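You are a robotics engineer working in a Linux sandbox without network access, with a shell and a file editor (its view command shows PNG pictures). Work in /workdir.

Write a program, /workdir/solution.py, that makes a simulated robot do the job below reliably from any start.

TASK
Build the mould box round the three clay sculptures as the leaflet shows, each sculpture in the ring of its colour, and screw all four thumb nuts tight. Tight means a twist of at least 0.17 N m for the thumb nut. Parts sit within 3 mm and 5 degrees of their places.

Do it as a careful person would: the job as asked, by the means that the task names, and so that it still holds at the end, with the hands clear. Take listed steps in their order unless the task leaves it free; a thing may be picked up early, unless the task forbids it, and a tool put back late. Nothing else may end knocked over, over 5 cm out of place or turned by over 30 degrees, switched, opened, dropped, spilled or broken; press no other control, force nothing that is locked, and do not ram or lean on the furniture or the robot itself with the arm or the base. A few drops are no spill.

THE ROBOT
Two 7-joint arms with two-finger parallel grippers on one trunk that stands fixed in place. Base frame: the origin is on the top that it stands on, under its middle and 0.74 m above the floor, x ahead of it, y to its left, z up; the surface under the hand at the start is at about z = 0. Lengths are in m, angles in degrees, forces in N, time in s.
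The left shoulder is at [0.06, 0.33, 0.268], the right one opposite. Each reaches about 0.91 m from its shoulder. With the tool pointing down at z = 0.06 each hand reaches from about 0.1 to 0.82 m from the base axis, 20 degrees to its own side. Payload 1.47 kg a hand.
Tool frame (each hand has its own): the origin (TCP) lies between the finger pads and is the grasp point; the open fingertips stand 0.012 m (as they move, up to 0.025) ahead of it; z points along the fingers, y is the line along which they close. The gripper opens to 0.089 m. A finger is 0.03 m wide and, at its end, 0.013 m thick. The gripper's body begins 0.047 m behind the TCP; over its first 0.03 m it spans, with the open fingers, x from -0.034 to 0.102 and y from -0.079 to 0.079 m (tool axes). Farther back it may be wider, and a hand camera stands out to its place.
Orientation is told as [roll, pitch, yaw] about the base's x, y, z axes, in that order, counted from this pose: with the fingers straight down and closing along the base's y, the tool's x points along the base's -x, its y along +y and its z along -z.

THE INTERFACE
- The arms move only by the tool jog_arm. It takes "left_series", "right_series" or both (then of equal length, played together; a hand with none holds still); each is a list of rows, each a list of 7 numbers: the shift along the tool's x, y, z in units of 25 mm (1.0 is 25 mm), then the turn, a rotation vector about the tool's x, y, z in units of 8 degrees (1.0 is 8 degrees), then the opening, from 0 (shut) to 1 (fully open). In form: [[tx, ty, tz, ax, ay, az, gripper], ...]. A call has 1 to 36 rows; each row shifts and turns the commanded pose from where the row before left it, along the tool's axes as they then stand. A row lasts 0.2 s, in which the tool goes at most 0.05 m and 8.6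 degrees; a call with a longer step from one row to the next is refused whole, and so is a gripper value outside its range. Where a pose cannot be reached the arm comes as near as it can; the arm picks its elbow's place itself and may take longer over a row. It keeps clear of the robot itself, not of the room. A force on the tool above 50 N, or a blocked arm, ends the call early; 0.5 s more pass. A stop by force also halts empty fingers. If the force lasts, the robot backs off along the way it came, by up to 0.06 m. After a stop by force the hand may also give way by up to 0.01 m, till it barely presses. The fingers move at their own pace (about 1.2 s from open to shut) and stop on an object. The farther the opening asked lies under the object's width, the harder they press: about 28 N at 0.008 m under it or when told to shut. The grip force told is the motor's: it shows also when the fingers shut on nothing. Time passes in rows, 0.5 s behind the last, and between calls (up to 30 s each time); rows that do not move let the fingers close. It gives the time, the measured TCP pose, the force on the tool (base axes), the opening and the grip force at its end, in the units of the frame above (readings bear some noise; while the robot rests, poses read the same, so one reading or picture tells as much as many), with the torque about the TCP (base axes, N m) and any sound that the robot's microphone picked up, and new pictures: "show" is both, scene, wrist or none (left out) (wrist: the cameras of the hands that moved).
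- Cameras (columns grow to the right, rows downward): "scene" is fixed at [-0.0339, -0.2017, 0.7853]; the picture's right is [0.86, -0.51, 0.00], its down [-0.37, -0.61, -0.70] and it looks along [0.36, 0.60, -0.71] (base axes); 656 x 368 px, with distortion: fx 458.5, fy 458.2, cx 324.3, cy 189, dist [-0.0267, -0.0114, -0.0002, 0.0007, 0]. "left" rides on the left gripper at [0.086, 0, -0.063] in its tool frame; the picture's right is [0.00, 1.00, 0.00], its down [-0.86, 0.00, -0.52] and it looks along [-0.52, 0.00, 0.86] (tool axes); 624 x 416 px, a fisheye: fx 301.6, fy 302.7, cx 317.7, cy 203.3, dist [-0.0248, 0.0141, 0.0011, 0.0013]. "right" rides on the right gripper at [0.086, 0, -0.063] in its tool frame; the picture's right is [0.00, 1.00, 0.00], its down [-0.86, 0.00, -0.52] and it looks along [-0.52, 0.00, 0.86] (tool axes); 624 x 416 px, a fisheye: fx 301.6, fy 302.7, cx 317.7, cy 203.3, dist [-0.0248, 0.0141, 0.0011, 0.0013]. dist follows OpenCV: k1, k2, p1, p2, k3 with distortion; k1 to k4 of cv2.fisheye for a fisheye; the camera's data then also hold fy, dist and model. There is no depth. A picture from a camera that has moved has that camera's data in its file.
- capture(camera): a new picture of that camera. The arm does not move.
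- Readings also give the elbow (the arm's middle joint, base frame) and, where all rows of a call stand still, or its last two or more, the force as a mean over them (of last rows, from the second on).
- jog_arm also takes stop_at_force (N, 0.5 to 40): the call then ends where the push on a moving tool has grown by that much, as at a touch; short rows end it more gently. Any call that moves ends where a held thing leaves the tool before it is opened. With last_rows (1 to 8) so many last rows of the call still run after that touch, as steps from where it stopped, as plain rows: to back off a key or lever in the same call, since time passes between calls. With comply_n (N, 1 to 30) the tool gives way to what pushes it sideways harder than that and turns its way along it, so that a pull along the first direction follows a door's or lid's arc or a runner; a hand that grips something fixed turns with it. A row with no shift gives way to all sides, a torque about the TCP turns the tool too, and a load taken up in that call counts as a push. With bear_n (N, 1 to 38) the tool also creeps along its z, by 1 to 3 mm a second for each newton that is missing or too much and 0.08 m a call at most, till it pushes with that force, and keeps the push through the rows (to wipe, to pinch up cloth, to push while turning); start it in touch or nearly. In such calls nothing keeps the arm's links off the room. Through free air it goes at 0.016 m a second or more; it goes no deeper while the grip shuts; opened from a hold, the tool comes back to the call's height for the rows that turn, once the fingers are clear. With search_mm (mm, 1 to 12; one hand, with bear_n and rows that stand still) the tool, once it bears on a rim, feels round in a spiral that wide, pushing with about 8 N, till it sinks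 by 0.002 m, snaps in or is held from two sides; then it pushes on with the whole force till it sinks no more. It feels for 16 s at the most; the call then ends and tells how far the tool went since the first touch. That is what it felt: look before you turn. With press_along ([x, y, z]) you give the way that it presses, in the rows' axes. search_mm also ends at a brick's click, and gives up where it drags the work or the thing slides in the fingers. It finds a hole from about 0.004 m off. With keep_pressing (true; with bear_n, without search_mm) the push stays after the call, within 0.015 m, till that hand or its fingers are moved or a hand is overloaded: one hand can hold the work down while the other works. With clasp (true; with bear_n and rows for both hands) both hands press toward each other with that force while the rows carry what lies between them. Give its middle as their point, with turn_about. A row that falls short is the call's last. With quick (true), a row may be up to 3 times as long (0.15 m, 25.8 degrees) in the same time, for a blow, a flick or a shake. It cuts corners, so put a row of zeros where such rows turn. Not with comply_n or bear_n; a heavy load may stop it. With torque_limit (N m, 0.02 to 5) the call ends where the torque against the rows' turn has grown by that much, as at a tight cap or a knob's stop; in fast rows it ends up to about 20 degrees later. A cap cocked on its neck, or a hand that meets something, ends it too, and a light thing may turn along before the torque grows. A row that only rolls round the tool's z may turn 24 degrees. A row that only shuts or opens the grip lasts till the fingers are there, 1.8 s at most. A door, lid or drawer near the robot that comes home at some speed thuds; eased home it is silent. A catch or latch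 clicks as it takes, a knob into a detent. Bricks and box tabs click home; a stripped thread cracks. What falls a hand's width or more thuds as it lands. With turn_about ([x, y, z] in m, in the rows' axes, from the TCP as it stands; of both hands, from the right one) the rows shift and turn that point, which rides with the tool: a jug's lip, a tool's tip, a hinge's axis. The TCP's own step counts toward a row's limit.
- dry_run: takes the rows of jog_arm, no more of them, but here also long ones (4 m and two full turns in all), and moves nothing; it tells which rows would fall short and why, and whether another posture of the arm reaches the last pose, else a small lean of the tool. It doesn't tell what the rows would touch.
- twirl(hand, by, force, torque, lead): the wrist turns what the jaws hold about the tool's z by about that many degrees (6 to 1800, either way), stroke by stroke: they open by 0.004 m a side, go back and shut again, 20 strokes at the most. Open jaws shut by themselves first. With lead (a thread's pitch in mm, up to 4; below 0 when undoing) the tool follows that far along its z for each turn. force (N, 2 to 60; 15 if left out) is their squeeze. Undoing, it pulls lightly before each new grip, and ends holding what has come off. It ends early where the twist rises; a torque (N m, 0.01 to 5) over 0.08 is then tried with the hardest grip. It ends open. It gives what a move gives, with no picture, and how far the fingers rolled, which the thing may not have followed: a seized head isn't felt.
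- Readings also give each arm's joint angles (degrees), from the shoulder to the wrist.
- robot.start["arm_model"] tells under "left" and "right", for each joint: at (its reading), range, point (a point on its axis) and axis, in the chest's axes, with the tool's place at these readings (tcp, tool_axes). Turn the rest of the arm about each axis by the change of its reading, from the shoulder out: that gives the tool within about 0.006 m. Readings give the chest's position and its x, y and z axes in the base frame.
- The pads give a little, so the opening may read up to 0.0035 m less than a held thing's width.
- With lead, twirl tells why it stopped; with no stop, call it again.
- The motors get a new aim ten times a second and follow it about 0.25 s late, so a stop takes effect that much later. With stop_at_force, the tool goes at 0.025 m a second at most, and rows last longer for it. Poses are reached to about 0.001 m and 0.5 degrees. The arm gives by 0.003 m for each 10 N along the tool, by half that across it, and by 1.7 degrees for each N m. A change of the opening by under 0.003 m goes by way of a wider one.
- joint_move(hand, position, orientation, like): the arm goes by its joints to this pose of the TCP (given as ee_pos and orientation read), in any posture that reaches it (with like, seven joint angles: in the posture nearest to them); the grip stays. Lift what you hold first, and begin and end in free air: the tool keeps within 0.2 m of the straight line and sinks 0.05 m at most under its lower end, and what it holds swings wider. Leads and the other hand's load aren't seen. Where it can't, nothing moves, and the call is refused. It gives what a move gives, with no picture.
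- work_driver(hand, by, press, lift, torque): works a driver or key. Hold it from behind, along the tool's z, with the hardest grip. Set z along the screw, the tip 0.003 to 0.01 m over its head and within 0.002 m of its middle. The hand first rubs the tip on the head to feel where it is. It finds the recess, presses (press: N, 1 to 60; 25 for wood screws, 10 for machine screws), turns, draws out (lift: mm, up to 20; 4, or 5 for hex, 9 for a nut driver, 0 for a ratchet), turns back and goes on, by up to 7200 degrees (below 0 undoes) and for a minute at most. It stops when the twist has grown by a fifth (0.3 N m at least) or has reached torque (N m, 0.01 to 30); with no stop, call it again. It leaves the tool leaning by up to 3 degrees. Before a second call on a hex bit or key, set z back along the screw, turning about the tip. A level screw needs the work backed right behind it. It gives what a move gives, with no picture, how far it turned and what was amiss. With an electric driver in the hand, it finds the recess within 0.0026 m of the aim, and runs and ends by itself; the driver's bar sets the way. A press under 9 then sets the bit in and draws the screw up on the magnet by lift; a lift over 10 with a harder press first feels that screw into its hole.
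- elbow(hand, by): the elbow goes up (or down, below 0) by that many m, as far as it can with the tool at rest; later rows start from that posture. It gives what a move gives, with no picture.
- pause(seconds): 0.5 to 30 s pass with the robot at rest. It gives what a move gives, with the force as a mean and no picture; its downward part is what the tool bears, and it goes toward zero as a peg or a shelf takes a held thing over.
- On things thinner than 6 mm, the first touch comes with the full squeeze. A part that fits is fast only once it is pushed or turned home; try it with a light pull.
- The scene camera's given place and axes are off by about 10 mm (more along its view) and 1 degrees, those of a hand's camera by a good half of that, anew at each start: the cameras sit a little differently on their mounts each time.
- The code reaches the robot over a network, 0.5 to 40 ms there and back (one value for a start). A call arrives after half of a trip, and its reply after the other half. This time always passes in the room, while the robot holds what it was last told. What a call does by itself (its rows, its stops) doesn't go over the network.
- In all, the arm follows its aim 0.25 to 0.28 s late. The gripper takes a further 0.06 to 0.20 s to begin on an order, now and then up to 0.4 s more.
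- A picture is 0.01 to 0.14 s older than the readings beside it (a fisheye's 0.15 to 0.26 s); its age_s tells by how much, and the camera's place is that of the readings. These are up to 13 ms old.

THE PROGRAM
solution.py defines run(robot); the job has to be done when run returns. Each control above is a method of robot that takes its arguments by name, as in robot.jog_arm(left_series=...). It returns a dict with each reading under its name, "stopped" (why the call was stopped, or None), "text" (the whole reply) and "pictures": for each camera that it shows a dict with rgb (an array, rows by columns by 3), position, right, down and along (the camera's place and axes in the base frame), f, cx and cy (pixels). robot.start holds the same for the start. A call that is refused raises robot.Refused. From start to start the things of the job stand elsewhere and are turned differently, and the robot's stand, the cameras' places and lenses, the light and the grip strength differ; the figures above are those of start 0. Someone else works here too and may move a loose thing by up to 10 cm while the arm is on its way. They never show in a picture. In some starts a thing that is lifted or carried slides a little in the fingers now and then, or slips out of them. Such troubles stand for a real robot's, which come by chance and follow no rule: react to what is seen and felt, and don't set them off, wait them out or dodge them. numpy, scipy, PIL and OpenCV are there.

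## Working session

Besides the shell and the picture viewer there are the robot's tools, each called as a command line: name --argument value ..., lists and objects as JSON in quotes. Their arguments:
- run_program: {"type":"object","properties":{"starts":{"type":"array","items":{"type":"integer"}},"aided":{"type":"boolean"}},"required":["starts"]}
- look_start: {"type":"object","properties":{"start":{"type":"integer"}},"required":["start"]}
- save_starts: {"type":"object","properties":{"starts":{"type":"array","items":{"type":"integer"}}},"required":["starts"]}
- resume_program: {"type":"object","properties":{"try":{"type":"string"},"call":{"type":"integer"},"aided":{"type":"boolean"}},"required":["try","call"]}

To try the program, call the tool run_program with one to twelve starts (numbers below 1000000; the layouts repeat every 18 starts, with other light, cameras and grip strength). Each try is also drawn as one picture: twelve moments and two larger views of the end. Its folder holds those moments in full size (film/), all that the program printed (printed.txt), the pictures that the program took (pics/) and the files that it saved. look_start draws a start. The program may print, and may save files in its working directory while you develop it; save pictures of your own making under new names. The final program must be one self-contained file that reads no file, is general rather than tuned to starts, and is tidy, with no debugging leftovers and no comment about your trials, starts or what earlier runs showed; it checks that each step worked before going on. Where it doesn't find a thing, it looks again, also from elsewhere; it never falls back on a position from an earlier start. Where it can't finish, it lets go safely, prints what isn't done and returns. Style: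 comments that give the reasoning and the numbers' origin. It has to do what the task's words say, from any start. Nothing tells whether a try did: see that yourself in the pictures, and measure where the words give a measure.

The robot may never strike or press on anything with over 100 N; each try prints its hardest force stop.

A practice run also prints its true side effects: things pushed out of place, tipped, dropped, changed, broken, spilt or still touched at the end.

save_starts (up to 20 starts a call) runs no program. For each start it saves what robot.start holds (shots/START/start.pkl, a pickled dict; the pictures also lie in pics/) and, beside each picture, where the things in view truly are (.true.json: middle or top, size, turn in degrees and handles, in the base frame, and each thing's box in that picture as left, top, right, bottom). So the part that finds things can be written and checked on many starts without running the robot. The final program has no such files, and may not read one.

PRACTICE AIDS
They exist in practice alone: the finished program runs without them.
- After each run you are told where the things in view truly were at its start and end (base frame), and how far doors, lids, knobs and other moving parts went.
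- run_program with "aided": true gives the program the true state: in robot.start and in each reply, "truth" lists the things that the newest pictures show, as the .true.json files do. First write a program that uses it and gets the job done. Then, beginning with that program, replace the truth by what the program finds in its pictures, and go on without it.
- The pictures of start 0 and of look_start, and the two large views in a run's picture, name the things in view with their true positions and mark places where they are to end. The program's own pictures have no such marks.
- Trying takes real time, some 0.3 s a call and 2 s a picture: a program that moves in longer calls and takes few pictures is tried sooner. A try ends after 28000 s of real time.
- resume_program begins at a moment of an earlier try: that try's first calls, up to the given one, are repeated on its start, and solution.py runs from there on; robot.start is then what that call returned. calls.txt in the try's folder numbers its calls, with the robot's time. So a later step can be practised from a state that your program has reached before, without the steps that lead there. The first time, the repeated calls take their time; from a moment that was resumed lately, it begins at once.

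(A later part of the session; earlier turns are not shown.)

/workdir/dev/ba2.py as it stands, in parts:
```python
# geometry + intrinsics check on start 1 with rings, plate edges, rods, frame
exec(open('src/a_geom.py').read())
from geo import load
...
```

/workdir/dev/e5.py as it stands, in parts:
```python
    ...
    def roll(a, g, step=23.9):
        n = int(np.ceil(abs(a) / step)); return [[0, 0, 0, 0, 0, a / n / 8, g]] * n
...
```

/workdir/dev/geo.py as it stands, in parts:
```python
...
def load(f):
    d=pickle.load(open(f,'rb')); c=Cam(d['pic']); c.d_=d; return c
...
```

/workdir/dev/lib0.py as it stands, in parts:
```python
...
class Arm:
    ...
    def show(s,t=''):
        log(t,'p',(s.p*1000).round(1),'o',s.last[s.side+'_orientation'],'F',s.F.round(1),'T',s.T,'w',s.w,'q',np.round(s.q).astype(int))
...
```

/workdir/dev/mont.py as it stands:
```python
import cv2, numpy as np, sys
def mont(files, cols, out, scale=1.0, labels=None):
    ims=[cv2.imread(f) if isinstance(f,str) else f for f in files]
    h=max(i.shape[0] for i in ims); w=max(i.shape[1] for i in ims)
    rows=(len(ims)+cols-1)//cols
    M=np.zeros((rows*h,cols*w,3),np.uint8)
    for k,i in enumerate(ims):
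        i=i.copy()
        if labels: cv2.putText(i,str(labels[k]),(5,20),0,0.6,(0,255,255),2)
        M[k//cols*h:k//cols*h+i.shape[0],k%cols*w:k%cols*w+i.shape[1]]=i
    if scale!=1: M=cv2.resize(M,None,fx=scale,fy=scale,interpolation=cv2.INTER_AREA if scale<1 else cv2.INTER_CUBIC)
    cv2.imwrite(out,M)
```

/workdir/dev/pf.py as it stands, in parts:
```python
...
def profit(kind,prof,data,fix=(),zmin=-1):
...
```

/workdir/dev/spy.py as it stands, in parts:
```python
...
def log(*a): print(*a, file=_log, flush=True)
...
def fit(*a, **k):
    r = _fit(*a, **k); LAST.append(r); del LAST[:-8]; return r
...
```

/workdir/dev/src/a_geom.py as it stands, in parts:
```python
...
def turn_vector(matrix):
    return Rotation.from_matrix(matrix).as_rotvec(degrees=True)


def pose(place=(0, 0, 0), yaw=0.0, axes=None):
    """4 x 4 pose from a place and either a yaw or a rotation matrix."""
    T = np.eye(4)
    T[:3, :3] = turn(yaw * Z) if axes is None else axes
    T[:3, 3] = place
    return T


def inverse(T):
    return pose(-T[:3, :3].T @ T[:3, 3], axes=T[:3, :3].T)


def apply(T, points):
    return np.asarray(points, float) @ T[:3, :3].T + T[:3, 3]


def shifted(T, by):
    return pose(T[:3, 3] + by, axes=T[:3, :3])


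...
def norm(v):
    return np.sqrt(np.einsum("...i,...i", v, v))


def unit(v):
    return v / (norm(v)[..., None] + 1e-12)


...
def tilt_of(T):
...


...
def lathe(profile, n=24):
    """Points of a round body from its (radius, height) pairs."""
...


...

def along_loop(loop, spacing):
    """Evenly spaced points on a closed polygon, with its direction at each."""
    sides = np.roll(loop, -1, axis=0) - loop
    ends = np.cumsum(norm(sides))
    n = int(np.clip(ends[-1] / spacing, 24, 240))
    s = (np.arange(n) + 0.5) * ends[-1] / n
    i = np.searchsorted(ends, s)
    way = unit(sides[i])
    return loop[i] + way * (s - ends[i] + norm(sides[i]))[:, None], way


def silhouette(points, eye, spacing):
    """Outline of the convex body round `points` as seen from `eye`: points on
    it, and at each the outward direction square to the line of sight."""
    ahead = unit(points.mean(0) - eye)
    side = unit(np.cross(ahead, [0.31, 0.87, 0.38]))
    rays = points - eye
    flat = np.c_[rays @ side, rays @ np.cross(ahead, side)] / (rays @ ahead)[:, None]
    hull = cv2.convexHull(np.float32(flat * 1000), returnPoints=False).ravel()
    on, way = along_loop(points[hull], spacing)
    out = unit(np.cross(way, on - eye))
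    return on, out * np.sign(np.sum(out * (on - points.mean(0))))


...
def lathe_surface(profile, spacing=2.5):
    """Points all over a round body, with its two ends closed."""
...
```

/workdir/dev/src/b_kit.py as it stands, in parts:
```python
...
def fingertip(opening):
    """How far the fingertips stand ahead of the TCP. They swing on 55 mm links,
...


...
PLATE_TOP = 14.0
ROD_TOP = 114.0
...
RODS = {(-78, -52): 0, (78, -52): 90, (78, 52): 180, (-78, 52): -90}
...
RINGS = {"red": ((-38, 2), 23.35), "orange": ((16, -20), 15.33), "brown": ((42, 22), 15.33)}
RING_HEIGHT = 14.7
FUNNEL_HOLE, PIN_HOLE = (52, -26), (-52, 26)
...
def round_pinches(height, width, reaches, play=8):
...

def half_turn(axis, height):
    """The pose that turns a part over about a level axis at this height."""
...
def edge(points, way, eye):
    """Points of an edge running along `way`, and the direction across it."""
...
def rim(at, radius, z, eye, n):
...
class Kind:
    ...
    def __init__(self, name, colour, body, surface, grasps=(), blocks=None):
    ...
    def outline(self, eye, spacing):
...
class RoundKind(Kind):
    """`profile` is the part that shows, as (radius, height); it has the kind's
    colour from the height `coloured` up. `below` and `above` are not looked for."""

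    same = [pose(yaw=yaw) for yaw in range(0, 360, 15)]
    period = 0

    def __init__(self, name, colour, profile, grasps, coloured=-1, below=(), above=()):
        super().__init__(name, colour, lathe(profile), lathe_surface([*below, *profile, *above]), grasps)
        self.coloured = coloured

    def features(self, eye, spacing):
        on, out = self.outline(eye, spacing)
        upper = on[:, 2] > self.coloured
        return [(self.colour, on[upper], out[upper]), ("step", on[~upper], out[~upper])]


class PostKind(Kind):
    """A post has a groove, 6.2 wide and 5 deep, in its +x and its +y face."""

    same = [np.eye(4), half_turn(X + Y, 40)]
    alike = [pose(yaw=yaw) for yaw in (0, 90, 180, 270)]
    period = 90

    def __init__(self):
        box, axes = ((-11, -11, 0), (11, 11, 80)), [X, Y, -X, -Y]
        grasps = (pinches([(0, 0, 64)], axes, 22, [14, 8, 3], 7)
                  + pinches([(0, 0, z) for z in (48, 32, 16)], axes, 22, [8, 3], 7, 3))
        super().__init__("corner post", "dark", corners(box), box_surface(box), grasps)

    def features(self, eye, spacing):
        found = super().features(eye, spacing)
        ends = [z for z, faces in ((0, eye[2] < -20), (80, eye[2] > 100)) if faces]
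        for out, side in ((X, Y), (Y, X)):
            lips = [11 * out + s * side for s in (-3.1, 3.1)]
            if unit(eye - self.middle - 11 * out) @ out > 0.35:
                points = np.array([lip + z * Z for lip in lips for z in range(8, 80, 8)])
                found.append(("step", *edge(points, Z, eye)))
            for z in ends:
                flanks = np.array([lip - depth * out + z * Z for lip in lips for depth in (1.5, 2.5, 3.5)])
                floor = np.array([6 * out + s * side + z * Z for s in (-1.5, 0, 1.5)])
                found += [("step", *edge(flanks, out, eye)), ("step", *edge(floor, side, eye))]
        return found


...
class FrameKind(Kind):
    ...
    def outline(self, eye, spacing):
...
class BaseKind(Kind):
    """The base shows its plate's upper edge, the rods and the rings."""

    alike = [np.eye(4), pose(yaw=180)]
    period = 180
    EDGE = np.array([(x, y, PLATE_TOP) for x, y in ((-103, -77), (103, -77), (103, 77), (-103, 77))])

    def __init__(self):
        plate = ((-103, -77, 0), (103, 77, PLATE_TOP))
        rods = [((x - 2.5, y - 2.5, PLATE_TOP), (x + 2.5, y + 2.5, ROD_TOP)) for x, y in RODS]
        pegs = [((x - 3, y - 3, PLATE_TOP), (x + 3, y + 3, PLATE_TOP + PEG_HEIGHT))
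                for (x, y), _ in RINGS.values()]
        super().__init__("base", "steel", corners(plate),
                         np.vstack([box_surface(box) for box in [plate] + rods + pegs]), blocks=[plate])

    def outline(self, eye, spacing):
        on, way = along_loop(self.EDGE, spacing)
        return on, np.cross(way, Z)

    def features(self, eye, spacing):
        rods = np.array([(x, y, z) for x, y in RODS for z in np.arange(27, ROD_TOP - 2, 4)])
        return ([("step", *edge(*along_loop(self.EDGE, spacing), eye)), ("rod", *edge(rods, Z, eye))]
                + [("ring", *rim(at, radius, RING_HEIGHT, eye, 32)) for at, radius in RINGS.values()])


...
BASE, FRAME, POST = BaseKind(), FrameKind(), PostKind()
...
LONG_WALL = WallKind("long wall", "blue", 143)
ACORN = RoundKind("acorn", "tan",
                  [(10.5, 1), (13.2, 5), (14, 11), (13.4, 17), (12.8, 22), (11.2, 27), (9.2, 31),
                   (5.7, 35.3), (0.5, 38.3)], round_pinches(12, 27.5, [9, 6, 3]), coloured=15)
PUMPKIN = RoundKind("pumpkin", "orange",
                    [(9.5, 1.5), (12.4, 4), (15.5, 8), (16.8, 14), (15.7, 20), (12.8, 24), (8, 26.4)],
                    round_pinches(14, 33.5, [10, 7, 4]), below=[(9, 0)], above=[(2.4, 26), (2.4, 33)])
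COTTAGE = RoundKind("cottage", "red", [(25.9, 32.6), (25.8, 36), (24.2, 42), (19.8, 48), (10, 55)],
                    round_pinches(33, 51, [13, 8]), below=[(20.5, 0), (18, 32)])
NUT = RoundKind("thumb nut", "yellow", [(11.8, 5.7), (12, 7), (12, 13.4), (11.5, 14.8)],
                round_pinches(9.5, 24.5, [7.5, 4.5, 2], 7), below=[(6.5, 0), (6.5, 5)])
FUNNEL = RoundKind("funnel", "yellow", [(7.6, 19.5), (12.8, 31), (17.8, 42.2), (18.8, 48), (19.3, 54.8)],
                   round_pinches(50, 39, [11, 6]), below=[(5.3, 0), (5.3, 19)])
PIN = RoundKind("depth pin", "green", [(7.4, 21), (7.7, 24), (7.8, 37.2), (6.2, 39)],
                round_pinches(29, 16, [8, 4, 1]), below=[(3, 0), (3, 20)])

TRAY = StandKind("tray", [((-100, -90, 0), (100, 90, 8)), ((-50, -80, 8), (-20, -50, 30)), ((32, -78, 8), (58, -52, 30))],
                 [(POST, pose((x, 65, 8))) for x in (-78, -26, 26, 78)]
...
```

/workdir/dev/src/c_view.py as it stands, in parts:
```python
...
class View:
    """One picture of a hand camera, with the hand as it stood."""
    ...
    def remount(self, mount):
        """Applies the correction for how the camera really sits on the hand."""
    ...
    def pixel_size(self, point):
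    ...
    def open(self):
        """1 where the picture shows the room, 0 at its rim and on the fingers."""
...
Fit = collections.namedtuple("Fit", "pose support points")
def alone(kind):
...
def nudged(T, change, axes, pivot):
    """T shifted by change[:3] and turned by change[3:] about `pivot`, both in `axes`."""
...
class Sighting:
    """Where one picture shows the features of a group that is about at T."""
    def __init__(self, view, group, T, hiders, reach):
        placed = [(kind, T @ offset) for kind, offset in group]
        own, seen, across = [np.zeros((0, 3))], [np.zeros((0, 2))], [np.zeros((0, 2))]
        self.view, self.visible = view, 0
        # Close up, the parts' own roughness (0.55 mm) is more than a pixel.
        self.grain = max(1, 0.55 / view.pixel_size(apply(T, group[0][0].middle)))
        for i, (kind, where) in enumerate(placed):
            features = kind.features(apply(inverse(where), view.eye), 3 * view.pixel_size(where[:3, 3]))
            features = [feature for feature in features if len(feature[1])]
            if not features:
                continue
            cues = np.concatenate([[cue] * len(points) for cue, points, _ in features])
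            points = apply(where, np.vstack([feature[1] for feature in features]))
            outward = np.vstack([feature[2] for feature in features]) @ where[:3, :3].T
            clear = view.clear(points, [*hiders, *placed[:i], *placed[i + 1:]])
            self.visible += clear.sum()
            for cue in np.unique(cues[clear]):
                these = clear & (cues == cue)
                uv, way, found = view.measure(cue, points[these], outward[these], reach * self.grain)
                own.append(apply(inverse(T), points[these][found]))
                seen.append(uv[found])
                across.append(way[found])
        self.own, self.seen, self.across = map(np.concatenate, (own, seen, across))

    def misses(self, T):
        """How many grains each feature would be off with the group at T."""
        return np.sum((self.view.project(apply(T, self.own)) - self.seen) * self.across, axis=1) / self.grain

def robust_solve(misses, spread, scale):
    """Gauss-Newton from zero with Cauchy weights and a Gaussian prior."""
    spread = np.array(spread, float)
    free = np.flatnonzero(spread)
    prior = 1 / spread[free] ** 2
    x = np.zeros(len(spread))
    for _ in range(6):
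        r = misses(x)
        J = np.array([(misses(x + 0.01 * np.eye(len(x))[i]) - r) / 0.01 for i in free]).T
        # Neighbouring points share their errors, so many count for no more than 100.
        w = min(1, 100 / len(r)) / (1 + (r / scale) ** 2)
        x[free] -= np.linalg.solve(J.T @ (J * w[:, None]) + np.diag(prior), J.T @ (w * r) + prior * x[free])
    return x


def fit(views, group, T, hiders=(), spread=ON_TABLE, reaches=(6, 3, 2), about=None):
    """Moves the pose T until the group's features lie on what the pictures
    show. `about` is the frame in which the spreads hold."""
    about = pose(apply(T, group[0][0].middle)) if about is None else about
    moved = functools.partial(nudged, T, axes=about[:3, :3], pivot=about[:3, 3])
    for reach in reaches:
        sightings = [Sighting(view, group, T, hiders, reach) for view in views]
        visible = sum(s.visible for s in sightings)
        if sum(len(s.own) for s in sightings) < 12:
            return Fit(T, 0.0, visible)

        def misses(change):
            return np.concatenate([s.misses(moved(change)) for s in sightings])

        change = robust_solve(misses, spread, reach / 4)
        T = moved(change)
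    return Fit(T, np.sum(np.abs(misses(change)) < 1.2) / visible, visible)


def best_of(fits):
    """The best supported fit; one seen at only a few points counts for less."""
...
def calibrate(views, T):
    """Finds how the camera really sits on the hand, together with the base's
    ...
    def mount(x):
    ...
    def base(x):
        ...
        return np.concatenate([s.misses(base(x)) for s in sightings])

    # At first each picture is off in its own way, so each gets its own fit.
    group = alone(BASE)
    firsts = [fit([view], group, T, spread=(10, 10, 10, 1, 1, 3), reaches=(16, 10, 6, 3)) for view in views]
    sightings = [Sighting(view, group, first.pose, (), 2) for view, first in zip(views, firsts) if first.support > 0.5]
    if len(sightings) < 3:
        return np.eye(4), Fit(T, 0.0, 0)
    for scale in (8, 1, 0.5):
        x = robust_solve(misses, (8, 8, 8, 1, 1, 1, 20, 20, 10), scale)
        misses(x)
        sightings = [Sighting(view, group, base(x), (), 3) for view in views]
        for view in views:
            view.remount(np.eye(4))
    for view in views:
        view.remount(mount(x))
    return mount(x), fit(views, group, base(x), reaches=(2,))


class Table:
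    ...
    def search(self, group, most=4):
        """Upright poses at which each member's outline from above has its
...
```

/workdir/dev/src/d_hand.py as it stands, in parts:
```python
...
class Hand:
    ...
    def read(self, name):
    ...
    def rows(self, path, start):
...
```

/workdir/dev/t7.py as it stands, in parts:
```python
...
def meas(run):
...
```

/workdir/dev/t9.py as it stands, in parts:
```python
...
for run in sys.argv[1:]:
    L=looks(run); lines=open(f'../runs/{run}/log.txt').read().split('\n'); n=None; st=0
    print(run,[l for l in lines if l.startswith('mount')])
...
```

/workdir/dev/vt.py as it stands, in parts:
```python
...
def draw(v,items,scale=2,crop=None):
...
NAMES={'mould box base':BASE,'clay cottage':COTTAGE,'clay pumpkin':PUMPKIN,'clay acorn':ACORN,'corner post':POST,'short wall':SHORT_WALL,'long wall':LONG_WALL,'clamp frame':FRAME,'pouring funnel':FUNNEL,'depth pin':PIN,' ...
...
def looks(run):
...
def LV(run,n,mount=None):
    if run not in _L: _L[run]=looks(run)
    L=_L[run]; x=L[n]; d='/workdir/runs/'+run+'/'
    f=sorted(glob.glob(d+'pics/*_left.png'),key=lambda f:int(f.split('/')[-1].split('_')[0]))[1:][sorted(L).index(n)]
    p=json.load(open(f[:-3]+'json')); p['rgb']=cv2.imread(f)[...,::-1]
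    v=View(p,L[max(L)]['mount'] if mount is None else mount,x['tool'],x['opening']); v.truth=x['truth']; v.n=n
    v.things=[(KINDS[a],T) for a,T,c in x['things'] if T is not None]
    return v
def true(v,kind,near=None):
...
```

View /workdir/v/a.png

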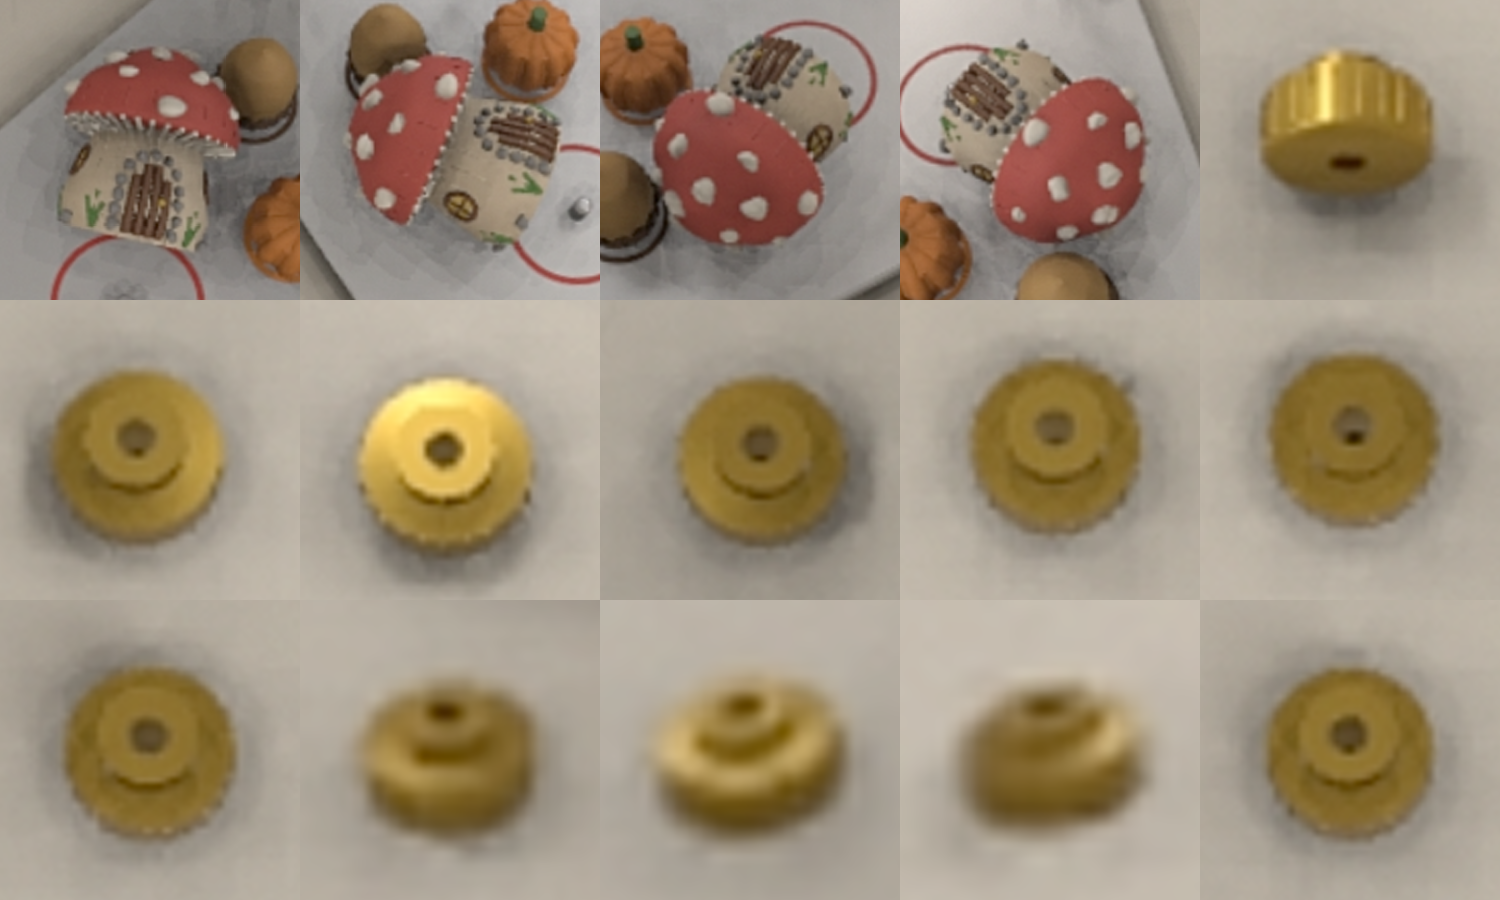

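```bash
cd /workdir/dev; cp -r src src_015; python3 - <<'E'
import re
def sub(f,a,b,n=1):
    s=open(f).read(); assert s.count(a)>=1,(f,a); open(f,'w').write(s.replace(a,b) if n==0 else s.replace(a,b,n))
f='src/a_geom.py'
sub(f,'''def along_loop(loop, spacing):
    """Evenly spaced points on a closed polygon, with its direction at each."""
    sides = np.roll(loop, -1, axis=0) - loop
    ends = np.cumsum(norm(sides))
    n = int(np.clip(ends[-1] / spacing, 24, 240))
    s = (np.arange(n) + 0.5) * ends[-1] / n
    i = np.searchsorted(ends, s)
    way = unit(sides[i])
    return loop[i] + way * (s - ends[i] + norm(sides[i]))[:, None], way
''','''def along_loop(loop, spacing, shares=None):
    """Points about `spacing` apart on a closed polygon, with its direction at
    each. The sides get them by their lengths, or by the given shares."""
    sides = np.roll(loop, -1, axis=0) - loop
    shares = norm(sides) if shares is None else shares
    ends = np.cumsum(shares)
    n = int(np.clip(norm(sides).sum() / spacing, 24, 240))
    s = (np.arange(n) + 0.5) * ends[-1] / n
    i = np.searchsorted(ends, s)
    return loop[i] + sides[i] * (1 - (ends[i] - s) / shares[i])[:, None], unit(sides[i])
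''')
sub(f,'''    on, way = along_loop(points[hull], spacing)
''','''    # Short sides get more than their share: the ends of a wall seen edge-on matter most.
    on, way = along_loop(points[hull], spacing, np.sqrt(norm(np.roll(flat[hull], -1, axis=0) - flat[hull])))
''')
f='src/b_kit.py'
sub(f,'RING_HEIGHT = 14.7','RING_HEIGHT = 14.2')
sub(f,'6.2 wide and 5 deep','5.4 wide and 5 deep')
sub(f,'for s in (-3.1, 3.1)','for s in (-2.7, 2.7)')
sub(f,'''    EDGE = np.array([(x, y, PLATE_TOP) for x, y in ((-103, -77), (103, -77), (103, 77), (-103, 77))])
''','''    EDGE = np.array([(-1, -1, 0), (1, -1, 0), (1, 1, 0), (-1, 1, 0)]) * (103, 76.85, 0)
''')
sub(f,'''        on, way = along_loop(self.EDGE, spacing)
        return on, np.cross(way, Z)
''','''        on, way = along_loop(self.EDGE, spacing)
        out = np.cross(way, Z)
        # The edge is chamfered, so it shows lower on the sides that face away.
        on[:, 2] = PLATE_TOP - np.where(np.sum(out * (eye - on), axis=1) > 0, 0.25, 1.2)
        return on, out
''')
sub(f,'''        rods = np.array([(x, y, z) for x, y in RODS for z in np.arange(27, ROD_TOP - 2, 4)])
        return ([("step", *edge(*along_loop(self.EDGE, spacing), eye)), ("rod", *edge(rods, Z, eye))]
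''','''        on, out = self.outline(eye, spacing)
        rods = np.array([(x, y, z) for x, y in RODS for z in np.arange(ROD_TOP - 2, 25, -4)])
        return ([("step", *edge(on, np.cross(Z, out), eye)), ("rod", *edge(rods, Z, eye))]
''')
sub(f,'''    """`profile` is the part that shows, as (radius, height); it has the kind's
    colour from the height `coloured` up. `below` and `above` are not looked for."""
''','''    """`profile` is the main part, as (radius, height); it has the kind's colour
    from the height `coloured` up. `foot` is the narrower part under it."""
''')
sub(f,'''    def __init__(self, name, colour, profile, grasps, coloured=-1, below=(), above=()):
        super().__init__(name, colour, lathe(profile), lathe_surface([*below, *profile, *above]), grasps)
        self.coloured = coloured

    def features(self, eye, spacing):
        on, out = self.outline(eye, spacing)
        upper = on[:, 2] > self.coloured
        return [(self.colour, on[upper], out[upper]), ("step", on[~upper], out[~upper])]
''','''    def __init__(self, name, colour, profile, grasps, coloured=-1, foot=(), stalk=(), bore=0):
        self.shape = np.array([*foot, *profile, *stalk])
        super().__init__(name, colour, lathe(profile), lathe_surface(self.shape), grasps)
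        self.coloured, self.foot, self.bore = coloured, foot, bore

    def features(self, eye, spacing):
        on, out = self.outline(eye, spacing)
        upper = on[:, 2] > self.coloured
        found = [(self.colour, on[upper], out[upper]), ("step", on[~upper], out[~upper])]
        if self.foot:
            found.append(("step", *silhouette(lathe(self.foot), eye, spacing)))
        for z, side in zip(self.shape[[0, -1], 1], (-1, 1)):
            if self.bore and side * unit(eye - z * Z)[2] > 0.5:
                found.append(("step", *rim((0, 0), self.bore, z, eye, 12)))
        shown = [self.shows(points, eye) for _, points, _ in found]
        return [(cue, points[these], out[these]) for (cue, points, out), these in zip(found, shown)]

    def shows(self, points, eye):
        """Which of its own points the part does not hide."""
        rays = points[:, None] + unit(eye - points)[:, None] * np.arange(2, self.size, 2)[:, None]
        radius = np.interp(rays[..., 2], self.shape[:, 1], self.shape[:, 0], 0, 0)
        return (norm(rays[..., :2]) > radius - 0.5).all(1)
''')
sub(f,'below=[(9, 0)], above=','stalk=')
sub(f,'below=','foot=',0)
sub(f,'foot=[(6.5, 0), (6.5, 5)])','foot=[(6.5, 0), (6.5, 5)], bore=2.4)')
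f='src/c_view.py'
sub(f,'''        self.own, self.seen, self.across = map(np.concatenate, (own, seen, across))
''','''        self.own, self.seen, self.across = map(np.concatenate, (own, seen, across))
        # The points of one thing share a bias of about 0.3 grains, so they count for 12 at most.
        self.weights = np.full(len(self.own), min(1, 12 * len(group) / (len(self.own) + 1e-9)))
''')
sub(f,'''def robust_solve(misses, spread, scale):
    """Gauss-Newton from zero with Cauchy weights and a Gaussian prior."""
    spread = np.array(spread, float)
    free = np.flatnonzero(spread)
    prior = 1 / spread[free] ** 2
    x = np.zeros(len(spread))
    for _ in range(6):
        r = misses(x)
        J = np.array([(misses(x + 0.01 * np.eye(len(x))[i]) - r) / 0.01 for i in free]).T
        # Neighbouring points share their errors, so many count for no more than 100.
        w = min(1, 100 / len(r)) / (1 + (r / scale) ** 2)
''','''def robust_solve(misses, weights, x, spread, scale):
    """Gauss-Newton from x with Cauchy weights and a Gaussian prior round zero."""
    x, spread = np.array(x, float), np.array(spread, float)
    free = np.flatnonzero(spread)
    prior = 1 / spread[free] ** 2
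    for _ in range(6 if len(free) else 0):
        r = misses(x)
        J = np.array([(misses(x + 0.01 * np.eye(len(x))[i]) - r) / 0.01 for i in free]).T
        w = weights / (1 + (r / scale) ** 2)
''')
sub(f,'''reaches=(6, 3, 2), about=None):
    """Moves the pose T until the group's features lie on what the pictures
    show. `about` is the frame in which the spreads hold."""''','''reaches=(6, 3, 2), about=None, change=(0,) * 6):
    """Moves the pose T until the group's features lie on what the pictures
    show. `about` is the frame in which the spreads hold, `change` a first guess."""''')
sub(f,'''        sightings = [Sighting(view, group, T, hiders, reach) for view in views]
        visible = sum(s.visible for s in sightings)
        if sum(len(s.own) for s in sightings) < 12:
            return Fit(T, 0.0, visible)

        def misses(change):
            return np.concatenate([s.misses(moved(change)) for s in sightings])

        change = robust_solve(misses, spread, reach / 4)
        T = moved(change)
    return Fit(T, np.sum(np.abs(misses(change)) < 1.2) / visible, visible)
''','''        sightings = [Sighting(view, group, moved(np.array(change)), hiders, reach) for view in views]
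        visible = sum(s.visible for s in sightings)
        if sum(len(s.own) for s in sightings) < 12:
            return Fit(T, 0.0, visible)

        def misses(change):
            return np.concatenate([s.misses(moved(change)) for s in sightings])

        change = robust_solve(misses, np.concatenate([s.weights for s in sightings]), change, spread, reach / 4)
    return Fit(moved(change), np.sum(np.abs(misses(change)) < 1.2) / visible, visible)
''')
sub(f,'''    for scale in (8, 1, 0.5):
        x = robust_solve(misses, (8, 8, 8, 1, 1, 1, 20, 20, 10), scale)
        misses(x)
        sightings = [Sighting(view, group, base(x), (), 3) for view in views]
        for view in views:
            view.remount(np.eye(4))
    for view in views:
        view.remount(mount(x))
''','''    x = np.zeros(9)
    for scale in (8, 1, 0.5):
        x = robust_solve(misses, 0.1, x, (8, 8, 8, 1, 1, 1, 20, 20, 10), scale)
        misses(x)
        sightings = [Sighting(view, group, base(x), (), 3) for view in views]
''')
sub('vt.py','''    v=View(p,L[max(L)]['mount'] if mount is None else mount,''','''    v=View(p,MOUNTS.get(run,L[max(L)]['mount']) if mount is None else mount,''')
sub('vt.py','_L={}','''_L={}
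import os
MOUNTS=pickle.load(open('/workdir/dev/mounts.pkl','rb')) if os.path.exists('/workdir/dev/mounts.pkl') else {}''')
E
cat > recal.py <<'E'
from vt import *
import sys
for run in sys.argv[1:]:
    L=looks(run); ns=sorted(L); B=LV(run,ns[7]).things[0][1]
    vs=[LV(run,n,np.eye(4)) for n in ns[:7]]
    M,f=calibrate(vs,shifted(B,(2,-2,0))); old=L[max(L)]['mount']; MOUNTS[run]=M
    print(run,(inverse(old)@M)[:3,3],turn_vector((inverse(old)@M)[:3,:3]),round(f.support,2),f.pose[:2,3],B[:2,3],true(vs[-1],BASE)[:2,3])
pickle.dump(MOUNTS,open('mounts.pkl','wb'))
E
python3 recal.py 013_start1 013_start3 014_start3 014_start6 015_start1 015_start3 015_start6
```

```text
013_start1 [-0.07 -0.77  1.1 ] [-0.05  0.01  0.02] 0.96 [346.84 432.63] [346.84 432.64] [346. 433.]
013_start3 [-0.08 -0.8   1.12] [-0.06  0.02  0.02] 0.96 [291.62 422.25] [291.64 422.26] [292. 422.]
014_start3 [-0.03 -0.83  1.13] [-0.07  0.01  0.01] 0.96 [291.63 422.15] [291.64 422.14] [292. 422.]
014_start6 [-0.01 -0.83  1.13] [-0.07  0.    0.  ] 0.96 [285.88 415.77] [285.88 415.75] [286. 415.]
015_start1 [-0.06 -0.77  1.13] [-0.05  0.01  0.01] 0.96 [346.72 432.72] [346.73 432.74] [346. 433.]
015_start3 [-0.05 -0.81  1.12] [-0.07  0.01  0.02] 0.96 [291.63 422.12] [291.64 422.12] [292. 422.]
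015_start6 [-0.   -0.83  1.12] [-0.07  0.   -0.  ] 0.96 [285.87 415.75] [285.86 415.74] [286. 415.]
```

```bash
cd /workdir/dev; cat > pf5.py <<'E'
from pf import *
from t7 import meas
def g(kind):
    out=[]
    for run in ('014_start3','014_start6'):
        for k,n in meas(run):
            if k is kind:
                v=LV(run,n); T=true(v,kind,v.tool[:3,3])
                if T is not None and norm((T[:3,3]-v.tool[:3,3])[:2])<40: out.append((v,T,(run,tuple(T[:3,3].round()))))
    return out
if __name__=='__main__':
  profit(ACORN,[(12.8,12),(13.3,17),(13,22),(11.5,27),(9,31),(5,35),(0.5,38)],g(ACORN),fix=(1,3,5,7,9,11,12),zmin=14)
  profit(PUMPKIN,[(9.5, 1), (13.3, 4), (15.7, 8), (16.6, 14), (15.7, 20), (12, 24), (8, 26)],g(PUMPKIN),fix=(0,3,5,7,9,11,12))
  profit(COTTAGE,[(26, 32), (25.6, 36), (23.5, 42), (18, 48), (10, 53.5), (2, 55)],g(COTTAGE),fix=(3,5,7,8,10))
  profit(FUNNEL,[(7.5, 20), (13,31), (17, 41), (19, 48), (20, 54)],g(FUNNEL),fix=(3,5,7))
  profit(PIN,[(7,21),(8,23),(8,36.5),(6.5,38)],g(PIN))
  profit(NUT,[(11.5,5),(12.2,6),(12.2,13),(11.5,14)],g(NUT))
E
time python3 pf5.py
```

```text
acorn 12 med 0.3 [(13.7, 12.0), (13.1, 17.0), (12.4, 22.0), (10.3, 27.0), (8.5, 31.2), (4.3, 35.0), (0.5, 37.8)] [-0.  -0.2 -0.5  0.3]
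pumpkin 7 med 0.45 [(9.5, 0.4), (13.5, 4.0), (15.9, 8.0), (16.8, 14.0), (15.0, 20.0), (11.3, 24.0), (8.0, 25.2)] [ 0.3 -0.1 -0.3  0. ]
cottage 10 med 0.48 [(26.2, 31.4), (25.7, 36.0), (24.3, 42.0), (19.0, 48.0), (8.4, 56.8), (2.0, 55.0)] [-0.7  0.1 -0.7  0.2]
funnel 12 med 0.43 [(8.1, 18.5), (13.0, 31.0), (17.9, 41.2), (18.1, 48.0), (18.3, 54.2)] [-0.1  0.2  0.2  0.4]
depth pin 12 med 0.3 [(7.4, 19.8), (7.5, 23.0), (7.8, 36.0), (5.9, 38.2)] [-0.3  0.3 -0.1  0.5]
thumb nut 9 med 0.33 [(11.8, 4.6), (12.1, 10.5), (11.6, 13.7), (11.5, 14.0)] [-0.2  0.3 -0.1  0.5]
real	0m25.996s
user	0m17.586s
sys	0m13.236s
```

```bash
cd /workdir/dev; python3 - <<'E'
s=open('src/b_kit.py').read()
a=s.index('ACORN = RoundKind'); b=s.index('TRAY = StandKind')
s=s[:a]+'''ACORN = RoundKind("acorn", "tan",
                  [(10.5, 0.5), (13.2, 4.5), (13.8, 11), (13.1, 17), (12.4, 22), (10.5, 27), (8.4, 31.2),
                   (4.4, 35), (0.5, 37.7)], round_pinches(12, 27.5, [9, 6, 3]), coloured=15)
PUMPKIN = RoundKind("pumpkin", "orange",
                    [(9.5, 0.4), (13.4, 4), (15.9, 8), (16.7, 14), (15.1, 20), (11.4, 24), (8, 25.2)],
                    round_pinches(14, 33.5, [10, 7, 4]), stalk=[(2.4, 25.3), (2.4, 33)])
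COTTAGE = RoundKind("cottage", "red", [(26.1, 31.4), (25.7, 36), (24.1, 42), (19, 48), (9, 55)],
                    round_pinches(33, 51, [13, 8]), foot=[(20, 0), (20.5, 8), (19, 20), (16, 31)])
NUT = RoundKind("thumb nut", "yellow", [(11.8, 4.7), (12, 6), (12, 12.6), (11.5, 14)],
                round_pinches(9.5, 24.5, [7.5, 4.5, 2], 7), foot=[(6.5, 0), (6.5, 4.6)], bore=2.4)
FUNNEL = RoundKind("funnel", "yellow", [(7.9, 18.8), (13, 31), (17.8, 41.2), (18.2, 48), (18.4, 54.1)],
                   round_pinches(50, 39, [11, 6]), foot=[(5.3, 0), (5.3, 18.7)])
PIN = RoundKind("depth pin", "green", [(7.4, 19.9), (7.6, 23), (7.8, 36), (6, 38.1)],
                round_pinches(29, 16, [8, 4, 1]), foot=[(3, 0), (3, 19.8)])

'''+s[b:]
open('src/b_kit.py','w').write(s)
E
cat > t11.py <<'E'
from vt import *
import sys
ims=[]
def show(run,n,kind,T):
    v=LV(run,n); f=fit([v],alone(kind),T,[],(3,3,3,5,5,5),(6,4,3,2)); m=apply(f.pose,kind.middle); h=int(kind.size*.55/v.pixel_size(m))
    print(kind.name,round(f.support,2),f.points,round(tilt_of(f.pose),1),m)
    ims.append(cv2.resize(draw(v,[(alone(kind),f.pose)],max(2,200//h),(m,h)),(380,380),interpolation=cv2.INTER_AREA))
r='015_start3'; L=looks(r)
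import re
lines=open(f'../runs/{r}/log.txt').read().split('\n')
for ln,kind in ((116,COTTAGE),(335,COTTAGE),(635,NUT),(643,NUT),(34,ACORN)):
    n=int([re.match(r'  #(\d+) capture',l) for l in lines[:ln] if 'capture' in l][-1][1]); p=np.array(re.search(r'[a-z] \[([^\]]*)\] yaw',lines[ln-1])[1].split(),float)
    show(r,n,kind,pose(p-(kind.surface.min(0)+kind.surface.max(0))/2))
for n in (602,608):
    T=half_turn(X,7); show(r,n,NUT,shifted(T,(168,148,0))); 
show(r,602,NUT,pose((168,148,-4.5)))
mont(ims,4,'../v/a.png')
E
python3 t11.py
```

```text
cottage 0.7 177 0.3 [289.98 460.62 174.59]
cottage 0.77 149 1.8 [288.91 463.88 173.21]
thumb nut 0.94 63 0.6 [343.72 347.91 141.9 ]
thumb nut 0.78 59 1.4 [348.37 350.85 125.55]
acorn 0.97 67 0.8 [315.59 379.55 150.54]
thumb nut 0.87 79 179.9 [169.48 147.07   5.08]
thumb nut 0.9 79 179.5 [169.49 147.36   4.84]
thumb nut 0.9 52 1.0 [169.34 146.71   5.17]
```

View /workdir/v/a.png

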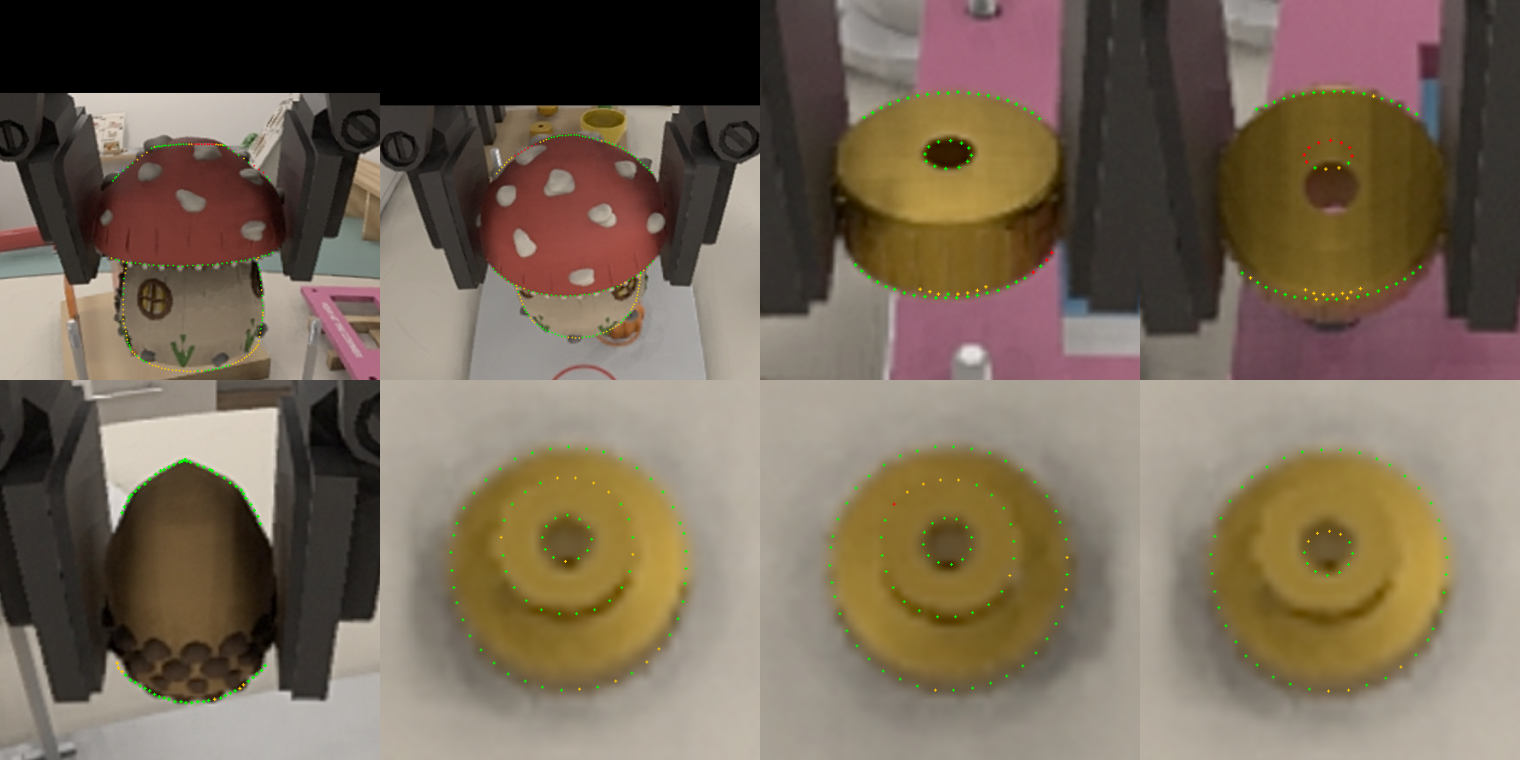

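```bash
cd /workdir/dev; cat > t12.py <<'E'
from vt import *
import re,sys
def heldviews(run):
    n=None; out=[]; first=False
    for l in open(f'../runs/{run}/log.txt'):
        if l.startswith('PLAN'): first='goal' in l
        m=re.match(r'  #(\d+) capture',l)
        if m: n=int(m[1])
        if l.startswith('held') and first:
            first=False; kind=[k for k in NAMES.values() if k.name in l][0]
            p=np.array(re.search(r'[a-z] \[([^\]]*)\] yaw',l)[1].split(),float); yaw=float(re.search(r'\] yaw (\S+)',l)[1])
            out.append((n,kind,p,yaw))
    return out
def find_held(view,kind,T,hiders):
    y=view.tool[:3,1]; x=unit(np.cross(y,Z))
    pads=pose(apply(view.tool,(0,0,fingertip(view.opening)-9)),axes=np.c_[x,y,np.cross(x,y)])
    spread=(1,0.3,8,0.5,10,0.5)
    rough=[fit([view],alone(kind),T,hiders,spread,(8,5),pads,(0,0,-drop,0,swing,0)) for drop in (0,6,14,22) for swing in (0,-7,7,-16,16,-26,26)]
    fits=[fit([view],alone(kind),f.pose,hiders,spread,(3,2),pads) for f in [rough[0]]+sorted(rough,key=lambda f:-f.support)[:3]]
    return fits[0] if fits[0].support>best_of(fits).support-0.05 else best_of(fits),pads
if __name__=='__main__':
  rng=np.random.default_rng(0); rows=[]
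  for run in sys.argv[1:]:
    for n,kind,p,yaw in heldviews(run):
        v=LV(run,n); ts=[t for t in v.truth if NAMES.get(t['name']) is kind and norm(np.array(t['centre'])*1000-p)<25]
        if not ts or ts[0]['tilt']>1: continue
        t=ts[0]; mid=(kind.surface.min(0)+kind.surface.max(0))/2; T=pose(yaw=yaw); T=shifted(T,np.array(t['centre'])*1000-apply(T,mid))
        t0=time.time(); f,pads=find_held(v,kind,T,v.things); dt=time.time()-t0
        s=f'{run[-1]} {n} {kind.name:11s} {dt:.1f}s null {fit([v],alone(kind),T,v.things,(.5,.3,.5,.3,.3,.3),(3,2),pads).support:.2f} '
        for slip in ((0,0,0,0,0,0),(0,0,4,0,3,0),(0,0,15,0,-8,0)):
            if any(slip): f,_=find_held(v,kind,nudged(T,np.array(slip),pads[:3,:3],pads[:3,3]),v.things)
            s+=f'| {f.support:.2f} {((f.pose-T)[:3,3]@pads[:3,:3]).round(1)} {tilt_of(f.pose):.1f} '
        rows.append((kind.name,re.sub(' +',' ',s)))
  for r in sorted(rows): print(r[1])
E
time python3 t12.py 015_start3 015_start6 015_start1
```

```text
1 30 acorn 0.6s null 0.61 | 0.96 [0.5 0. 1.5] 0.3 | 0.96 [0.4 0. 1.6] 0.5 | 0.97 [1. 0.1 0.8] 1.2 
3 30 acorn 0.7s null 0.94 | 0.96 [ 0.1 -0.3 0.6] 0.9 | 0.96 [ 0.1 -0.3 0.7] 0.8 | 0.96 [ 0.7 -0.2 -0.1] 2.3 
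6 31 acorn 0.7s null 0.79 | 0.94 [ 0.7 -0.1 1.2] 0.4 | 0.94 [ 0.6 -0.1 1.3] 0.6 | 1.00 [ 1.2 -0.1 0.3] 1.4 
1 542 clamp frame 1.3s null 0.86 | 0.94 [0.7 0.3 0.3] 0.2 | 0.95 [0.7 0.3 0.3] 0.2 | 0.94 [0.7 0.3 0.4] 0.1 
1 716 clamp frame 1.1s null 0.60 | 0.90 [-0. 0.6 0.4] 0.3 | 0.88 [-0.1 0.6 0.5] 0.2 | 0.84 [-0.1 0.6 0.5] 0.0 
3 444 clamp frame 1.5s null 0.80 | 0.91 [-0.4 -0.4 0.4] 0.2 | 0.91 [-0.4 -0.4 0.4] 0.2 | 0.91 [-0.4 -0.4 0.5] 0.2 
1 121 corner post 0.7s null 0.97 | 0.97 [ 0.8 0.1 -0.4] 0.1 | 0.95 [ 0.7 0.1 -0.3] 0.2 | 0.97 [ 1.2 0.2 -1.5] 1.0 
1 192 corner post 0.7s null 0.88 | 0.91 [ 0.8 0.4 -0.3] 0.6 | 0.91 [ 0.7 0.4 -0.1] 0.7 | 0.92 [ 1.2 0.5 -1.4] 0.5 
1 210 corner post 0.8s null 0.92 | 0.93 [ 0.4 -0.2 -0.8] 0.1 | 0.93 [ 0.4 -0.2 -0.7] 0.2 | 0.92 [ 0.8 -0.2 -1.9] 1.1 
1 228 corner post 0.7s null 0.61 | 0.89 [1.2 0.8 0.6] 0.9 | 0.88 [1.1 0.7 0.8] 1.0 | 0.94 [ 1.7 0.8 -0.4] 0.2 
3 298 corner post 0.6s null 0.91 | 0.92 [ 0.4 -0.2 -0.3] 0.2 | 0.92 [ 0.4 -0.2 -0.2] 0.3 | 0.92 [ 0.8 -0.1 -1.2] 1.1 
3 319 corner post 0.6s null 0.84 | 0.91 [ 1.3 -0.7 -0.1] 0.8 | 0.92 [ 1.2 -0.7 0.1] 1.0 | 0.93 [ 1.6 -0.7 -0.9] 0.6 
3 333 corner post 0.7s null 0.93 | 0.94 [0.9 0.2 0.5] 0.7 | 0.95 [0.9 0.2 0.6] 0.8 | 0.94 [ 1.2 0.2 -0.2] 0.3 
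3 353 corner post 0.6s null 0.78 | 0.95 [ 1.1 -0.9 0.3] 0.9 | 0.94 [ 1.1 -0.9 0.4] 1.0 | 0.93 [ 1.4 -0.8 -0.3] 0.9 
6 128 corner post 0.8s null 0.87 | 0.93 [ 0.7 -0.2 -0.8] 0.3 | 0.93 [ 0.7 -0.2 -0.7] 0.4 | 0.92 [ 1.1 -0.2 -1.8] 1.0 
6 149 corner post 0.7s null 0.76 | 0.91 [ 0.8 -0.8 -0.5] 0.7 | 0.89 [ 0.8 -0.8 -0.3] 0.8 | 0.91 [ 1.3 -0.8 -1.5] 0.9 
6 168 corner post 0.6s null 0.75 | 0.95 [ 0.9 0.1 -1.1] 0.6 | 0.96 [ 0.9 0.1 -0.9] 0.8 | 0.96 [ 1.2 0.1 -1.8] 0.3 
6 210 corner post 0.8s null 0.62 | 0.94 [ 1.7 -0.4 -0.5] 1.0 | 0.94 [ 1.6 -0.3 -0.4] 1.2 | 0.94 [ 2. -0.3 -1.1] 0.2 
1 83 cottage 0.9s null 0.68 | 0.79 [ 0. -0.1 0.6] 1.4 | 0.77 [-0.1 -0.1 0.7] 1.4 | 0.80 [ 0.6 -0.1 0.1] 1.4 
3 88 cottage 0.7s null 0.63 | 0.72 [-0.3 0. -0.1] 1.2 | 0.77 [-0.1 0. -0.1] 1.3 | 0.71 [ 0.7 0. -0.4] 1.3 
6 90 cottage 0.8s null 0.62 | 0.68 [ 0.8 -0.2 0.9] 1.7 | 0.69 [ 0.6 -0.2 1.1] 1.9 | 0.62 [ 1.4 -0.1 0.2] 1.2 
1 301 long wall 0.6s null 0.74 | 0.70 [ 0.9 0. -1.2] 0.1 | 0.69 [ 0.9 0. -0.5] 0.2 | 0.79 [10.1 0.1 11.2] 7.6 
3 409 long wall 0.7s null 0.73 | 0.76 [0.7 0.4 1.5] 0.5 | 0.77 [0.6 0.4 2.1] 0.6 | 0.74 [1.1 0.3 1.4] 0.5 
3 425 long wall 1.1s null 0.79 | 0.79 [ 0.7 -0.1 1.2] 0.2 | 0.78 [ 0.5 -0. 2. ] 0.3 | 0.81 [ 0.9 -0.1 -0.2] 0.3 
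6 294 long wall 0.7s null 0.50 | 0.53 [ 0.6 -0. -0.8] 0.1 | 0.53 [ 0.5 -0. -0.8] 0.1 | 0.50 [4.5 0.1 2.5] 2.9 
1 68 pumpkin 0.5s null 0.91 | 0.90 [-1.1 -0. 0.2] 3.5 | 0.88 [-1.2 -0. 0.2] 3.7 | 0.89 [ 1.7 0. -0.7] 2.1 
3 74 pumpkin 0.4s null 0.99 | 0.96 [-1.3 0.1 1. ] 3.4 | 0.96 [-1.4 0.1 1. ] 3.6 | 0.93 [1.7 0.1 0.3] 5.2 
6 74 pumpkin 0.5s null 0.97 | 0.96 [-1.1 -0.2 0.6] 3.4 | 0.97 [-1.4 -0.2 0.7] 4.3 | 0.96 [ 1. -0.2 -0.1] 1.8 
1 247 short wall 0.7s null 0.66 | 0.64 [0.3 0.5 0.7] 0.2 | 0.63 [0.1 0.5 1.5] 0.3 | 0.68 [ 0.4 0.5 -0.4] 1.1 
1 281 short wall 0.9s null 0.67 | 0.70 [ 1.1 0.1 -1.2] 0.6 | 0.71 [ 1.1 0.1 -1.2] 0.8 | 0.71 [ 0.9 0.1 -1.2] 0.6 
3 366 short wall 0.8s null 0.67 | 0.68 [ 1. 0.2 -1.1] 0.5 | 0.67 [ 0.9 0.2 -0.5] 0.6 | 0.71 [ 1.4 0.1 -3. ] 0.7 
3 387 short wall 0.6s null 0.70 | 0.72 [ 1. 0.4 -0.8] 0.5 | 0.72 [ 1. 0.4 -0.8] 0.7 | 0.73 [ 0.7 0.3 -0.8] 1.1 
6 251 short wall 0.7s null 0.86 | 0.90 [ 1.4 0.2 -1.5] 0.9 | 0.91 [ 1.5 0.2 -1.6] 1.2 | 0.91 [ 0.6 0.3 -0.8] 1.7 
6 268 short wall 0.6s null 0.89 | 0.94 [ 0.9 -0.2 -1.6] 0.5 | 0.94 [ 0.9 -0.2 -1.6] 0.6 | 0.95 [ 0. -0.2 -0.8] 2.1 
real	1m17.712s
user	1m15.433s
sys	0m0.724s
```

```bash
cd /workdir/dev; cat > t13.py <<'E'
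from t12 import *
ims=[]
for run,ns in (('015_start6',(128,149,251,268)),('015_start3',(298,366,387,409,425)),('015_start1',(301,))):
  for n,kind,p,yaw in heldviews(run):
    if n not in ns: continue
    v=LV(run,n); t=[t for t in v.truth if NAMES.get(t['name']) is kind and norm(np.array(t['centre'])*1000-p)<25][0]
    T=pose(yaw=yaw); T=shifted(T,np.array(t['centre'])*1000-apply(T,kind.middle))
    C=apply(T,kind.body); C=C[C[:,2]<C[:,2].mean()]; C=C[np.argsort(norm(C-v.eye))[:2]].mean(0)
    ims.append(cv2.resize(draw(v,[(alone(kind),T)],6,(C,30)),(300,300),interpolation=cv2.INTER_AREA)); print(t['size'],end=' ')
mont(ims,5,'../v/a.png')
E
python3 t13.py
```

```text
[0.022, 0.022, 0.08] [0.022, 0.022, 0.08] [0.091, 0.005, 0.08] [0.091, 0.005, 0.08] [0.022, 0.022, 0.08] [0.091, 0.005, 0.08] [0.091, 0.005, 0.08] [0.143, 0.005, 0.08] [0.143, 0.005, 0.08] [0.143, 0.005, 0.08] 
```

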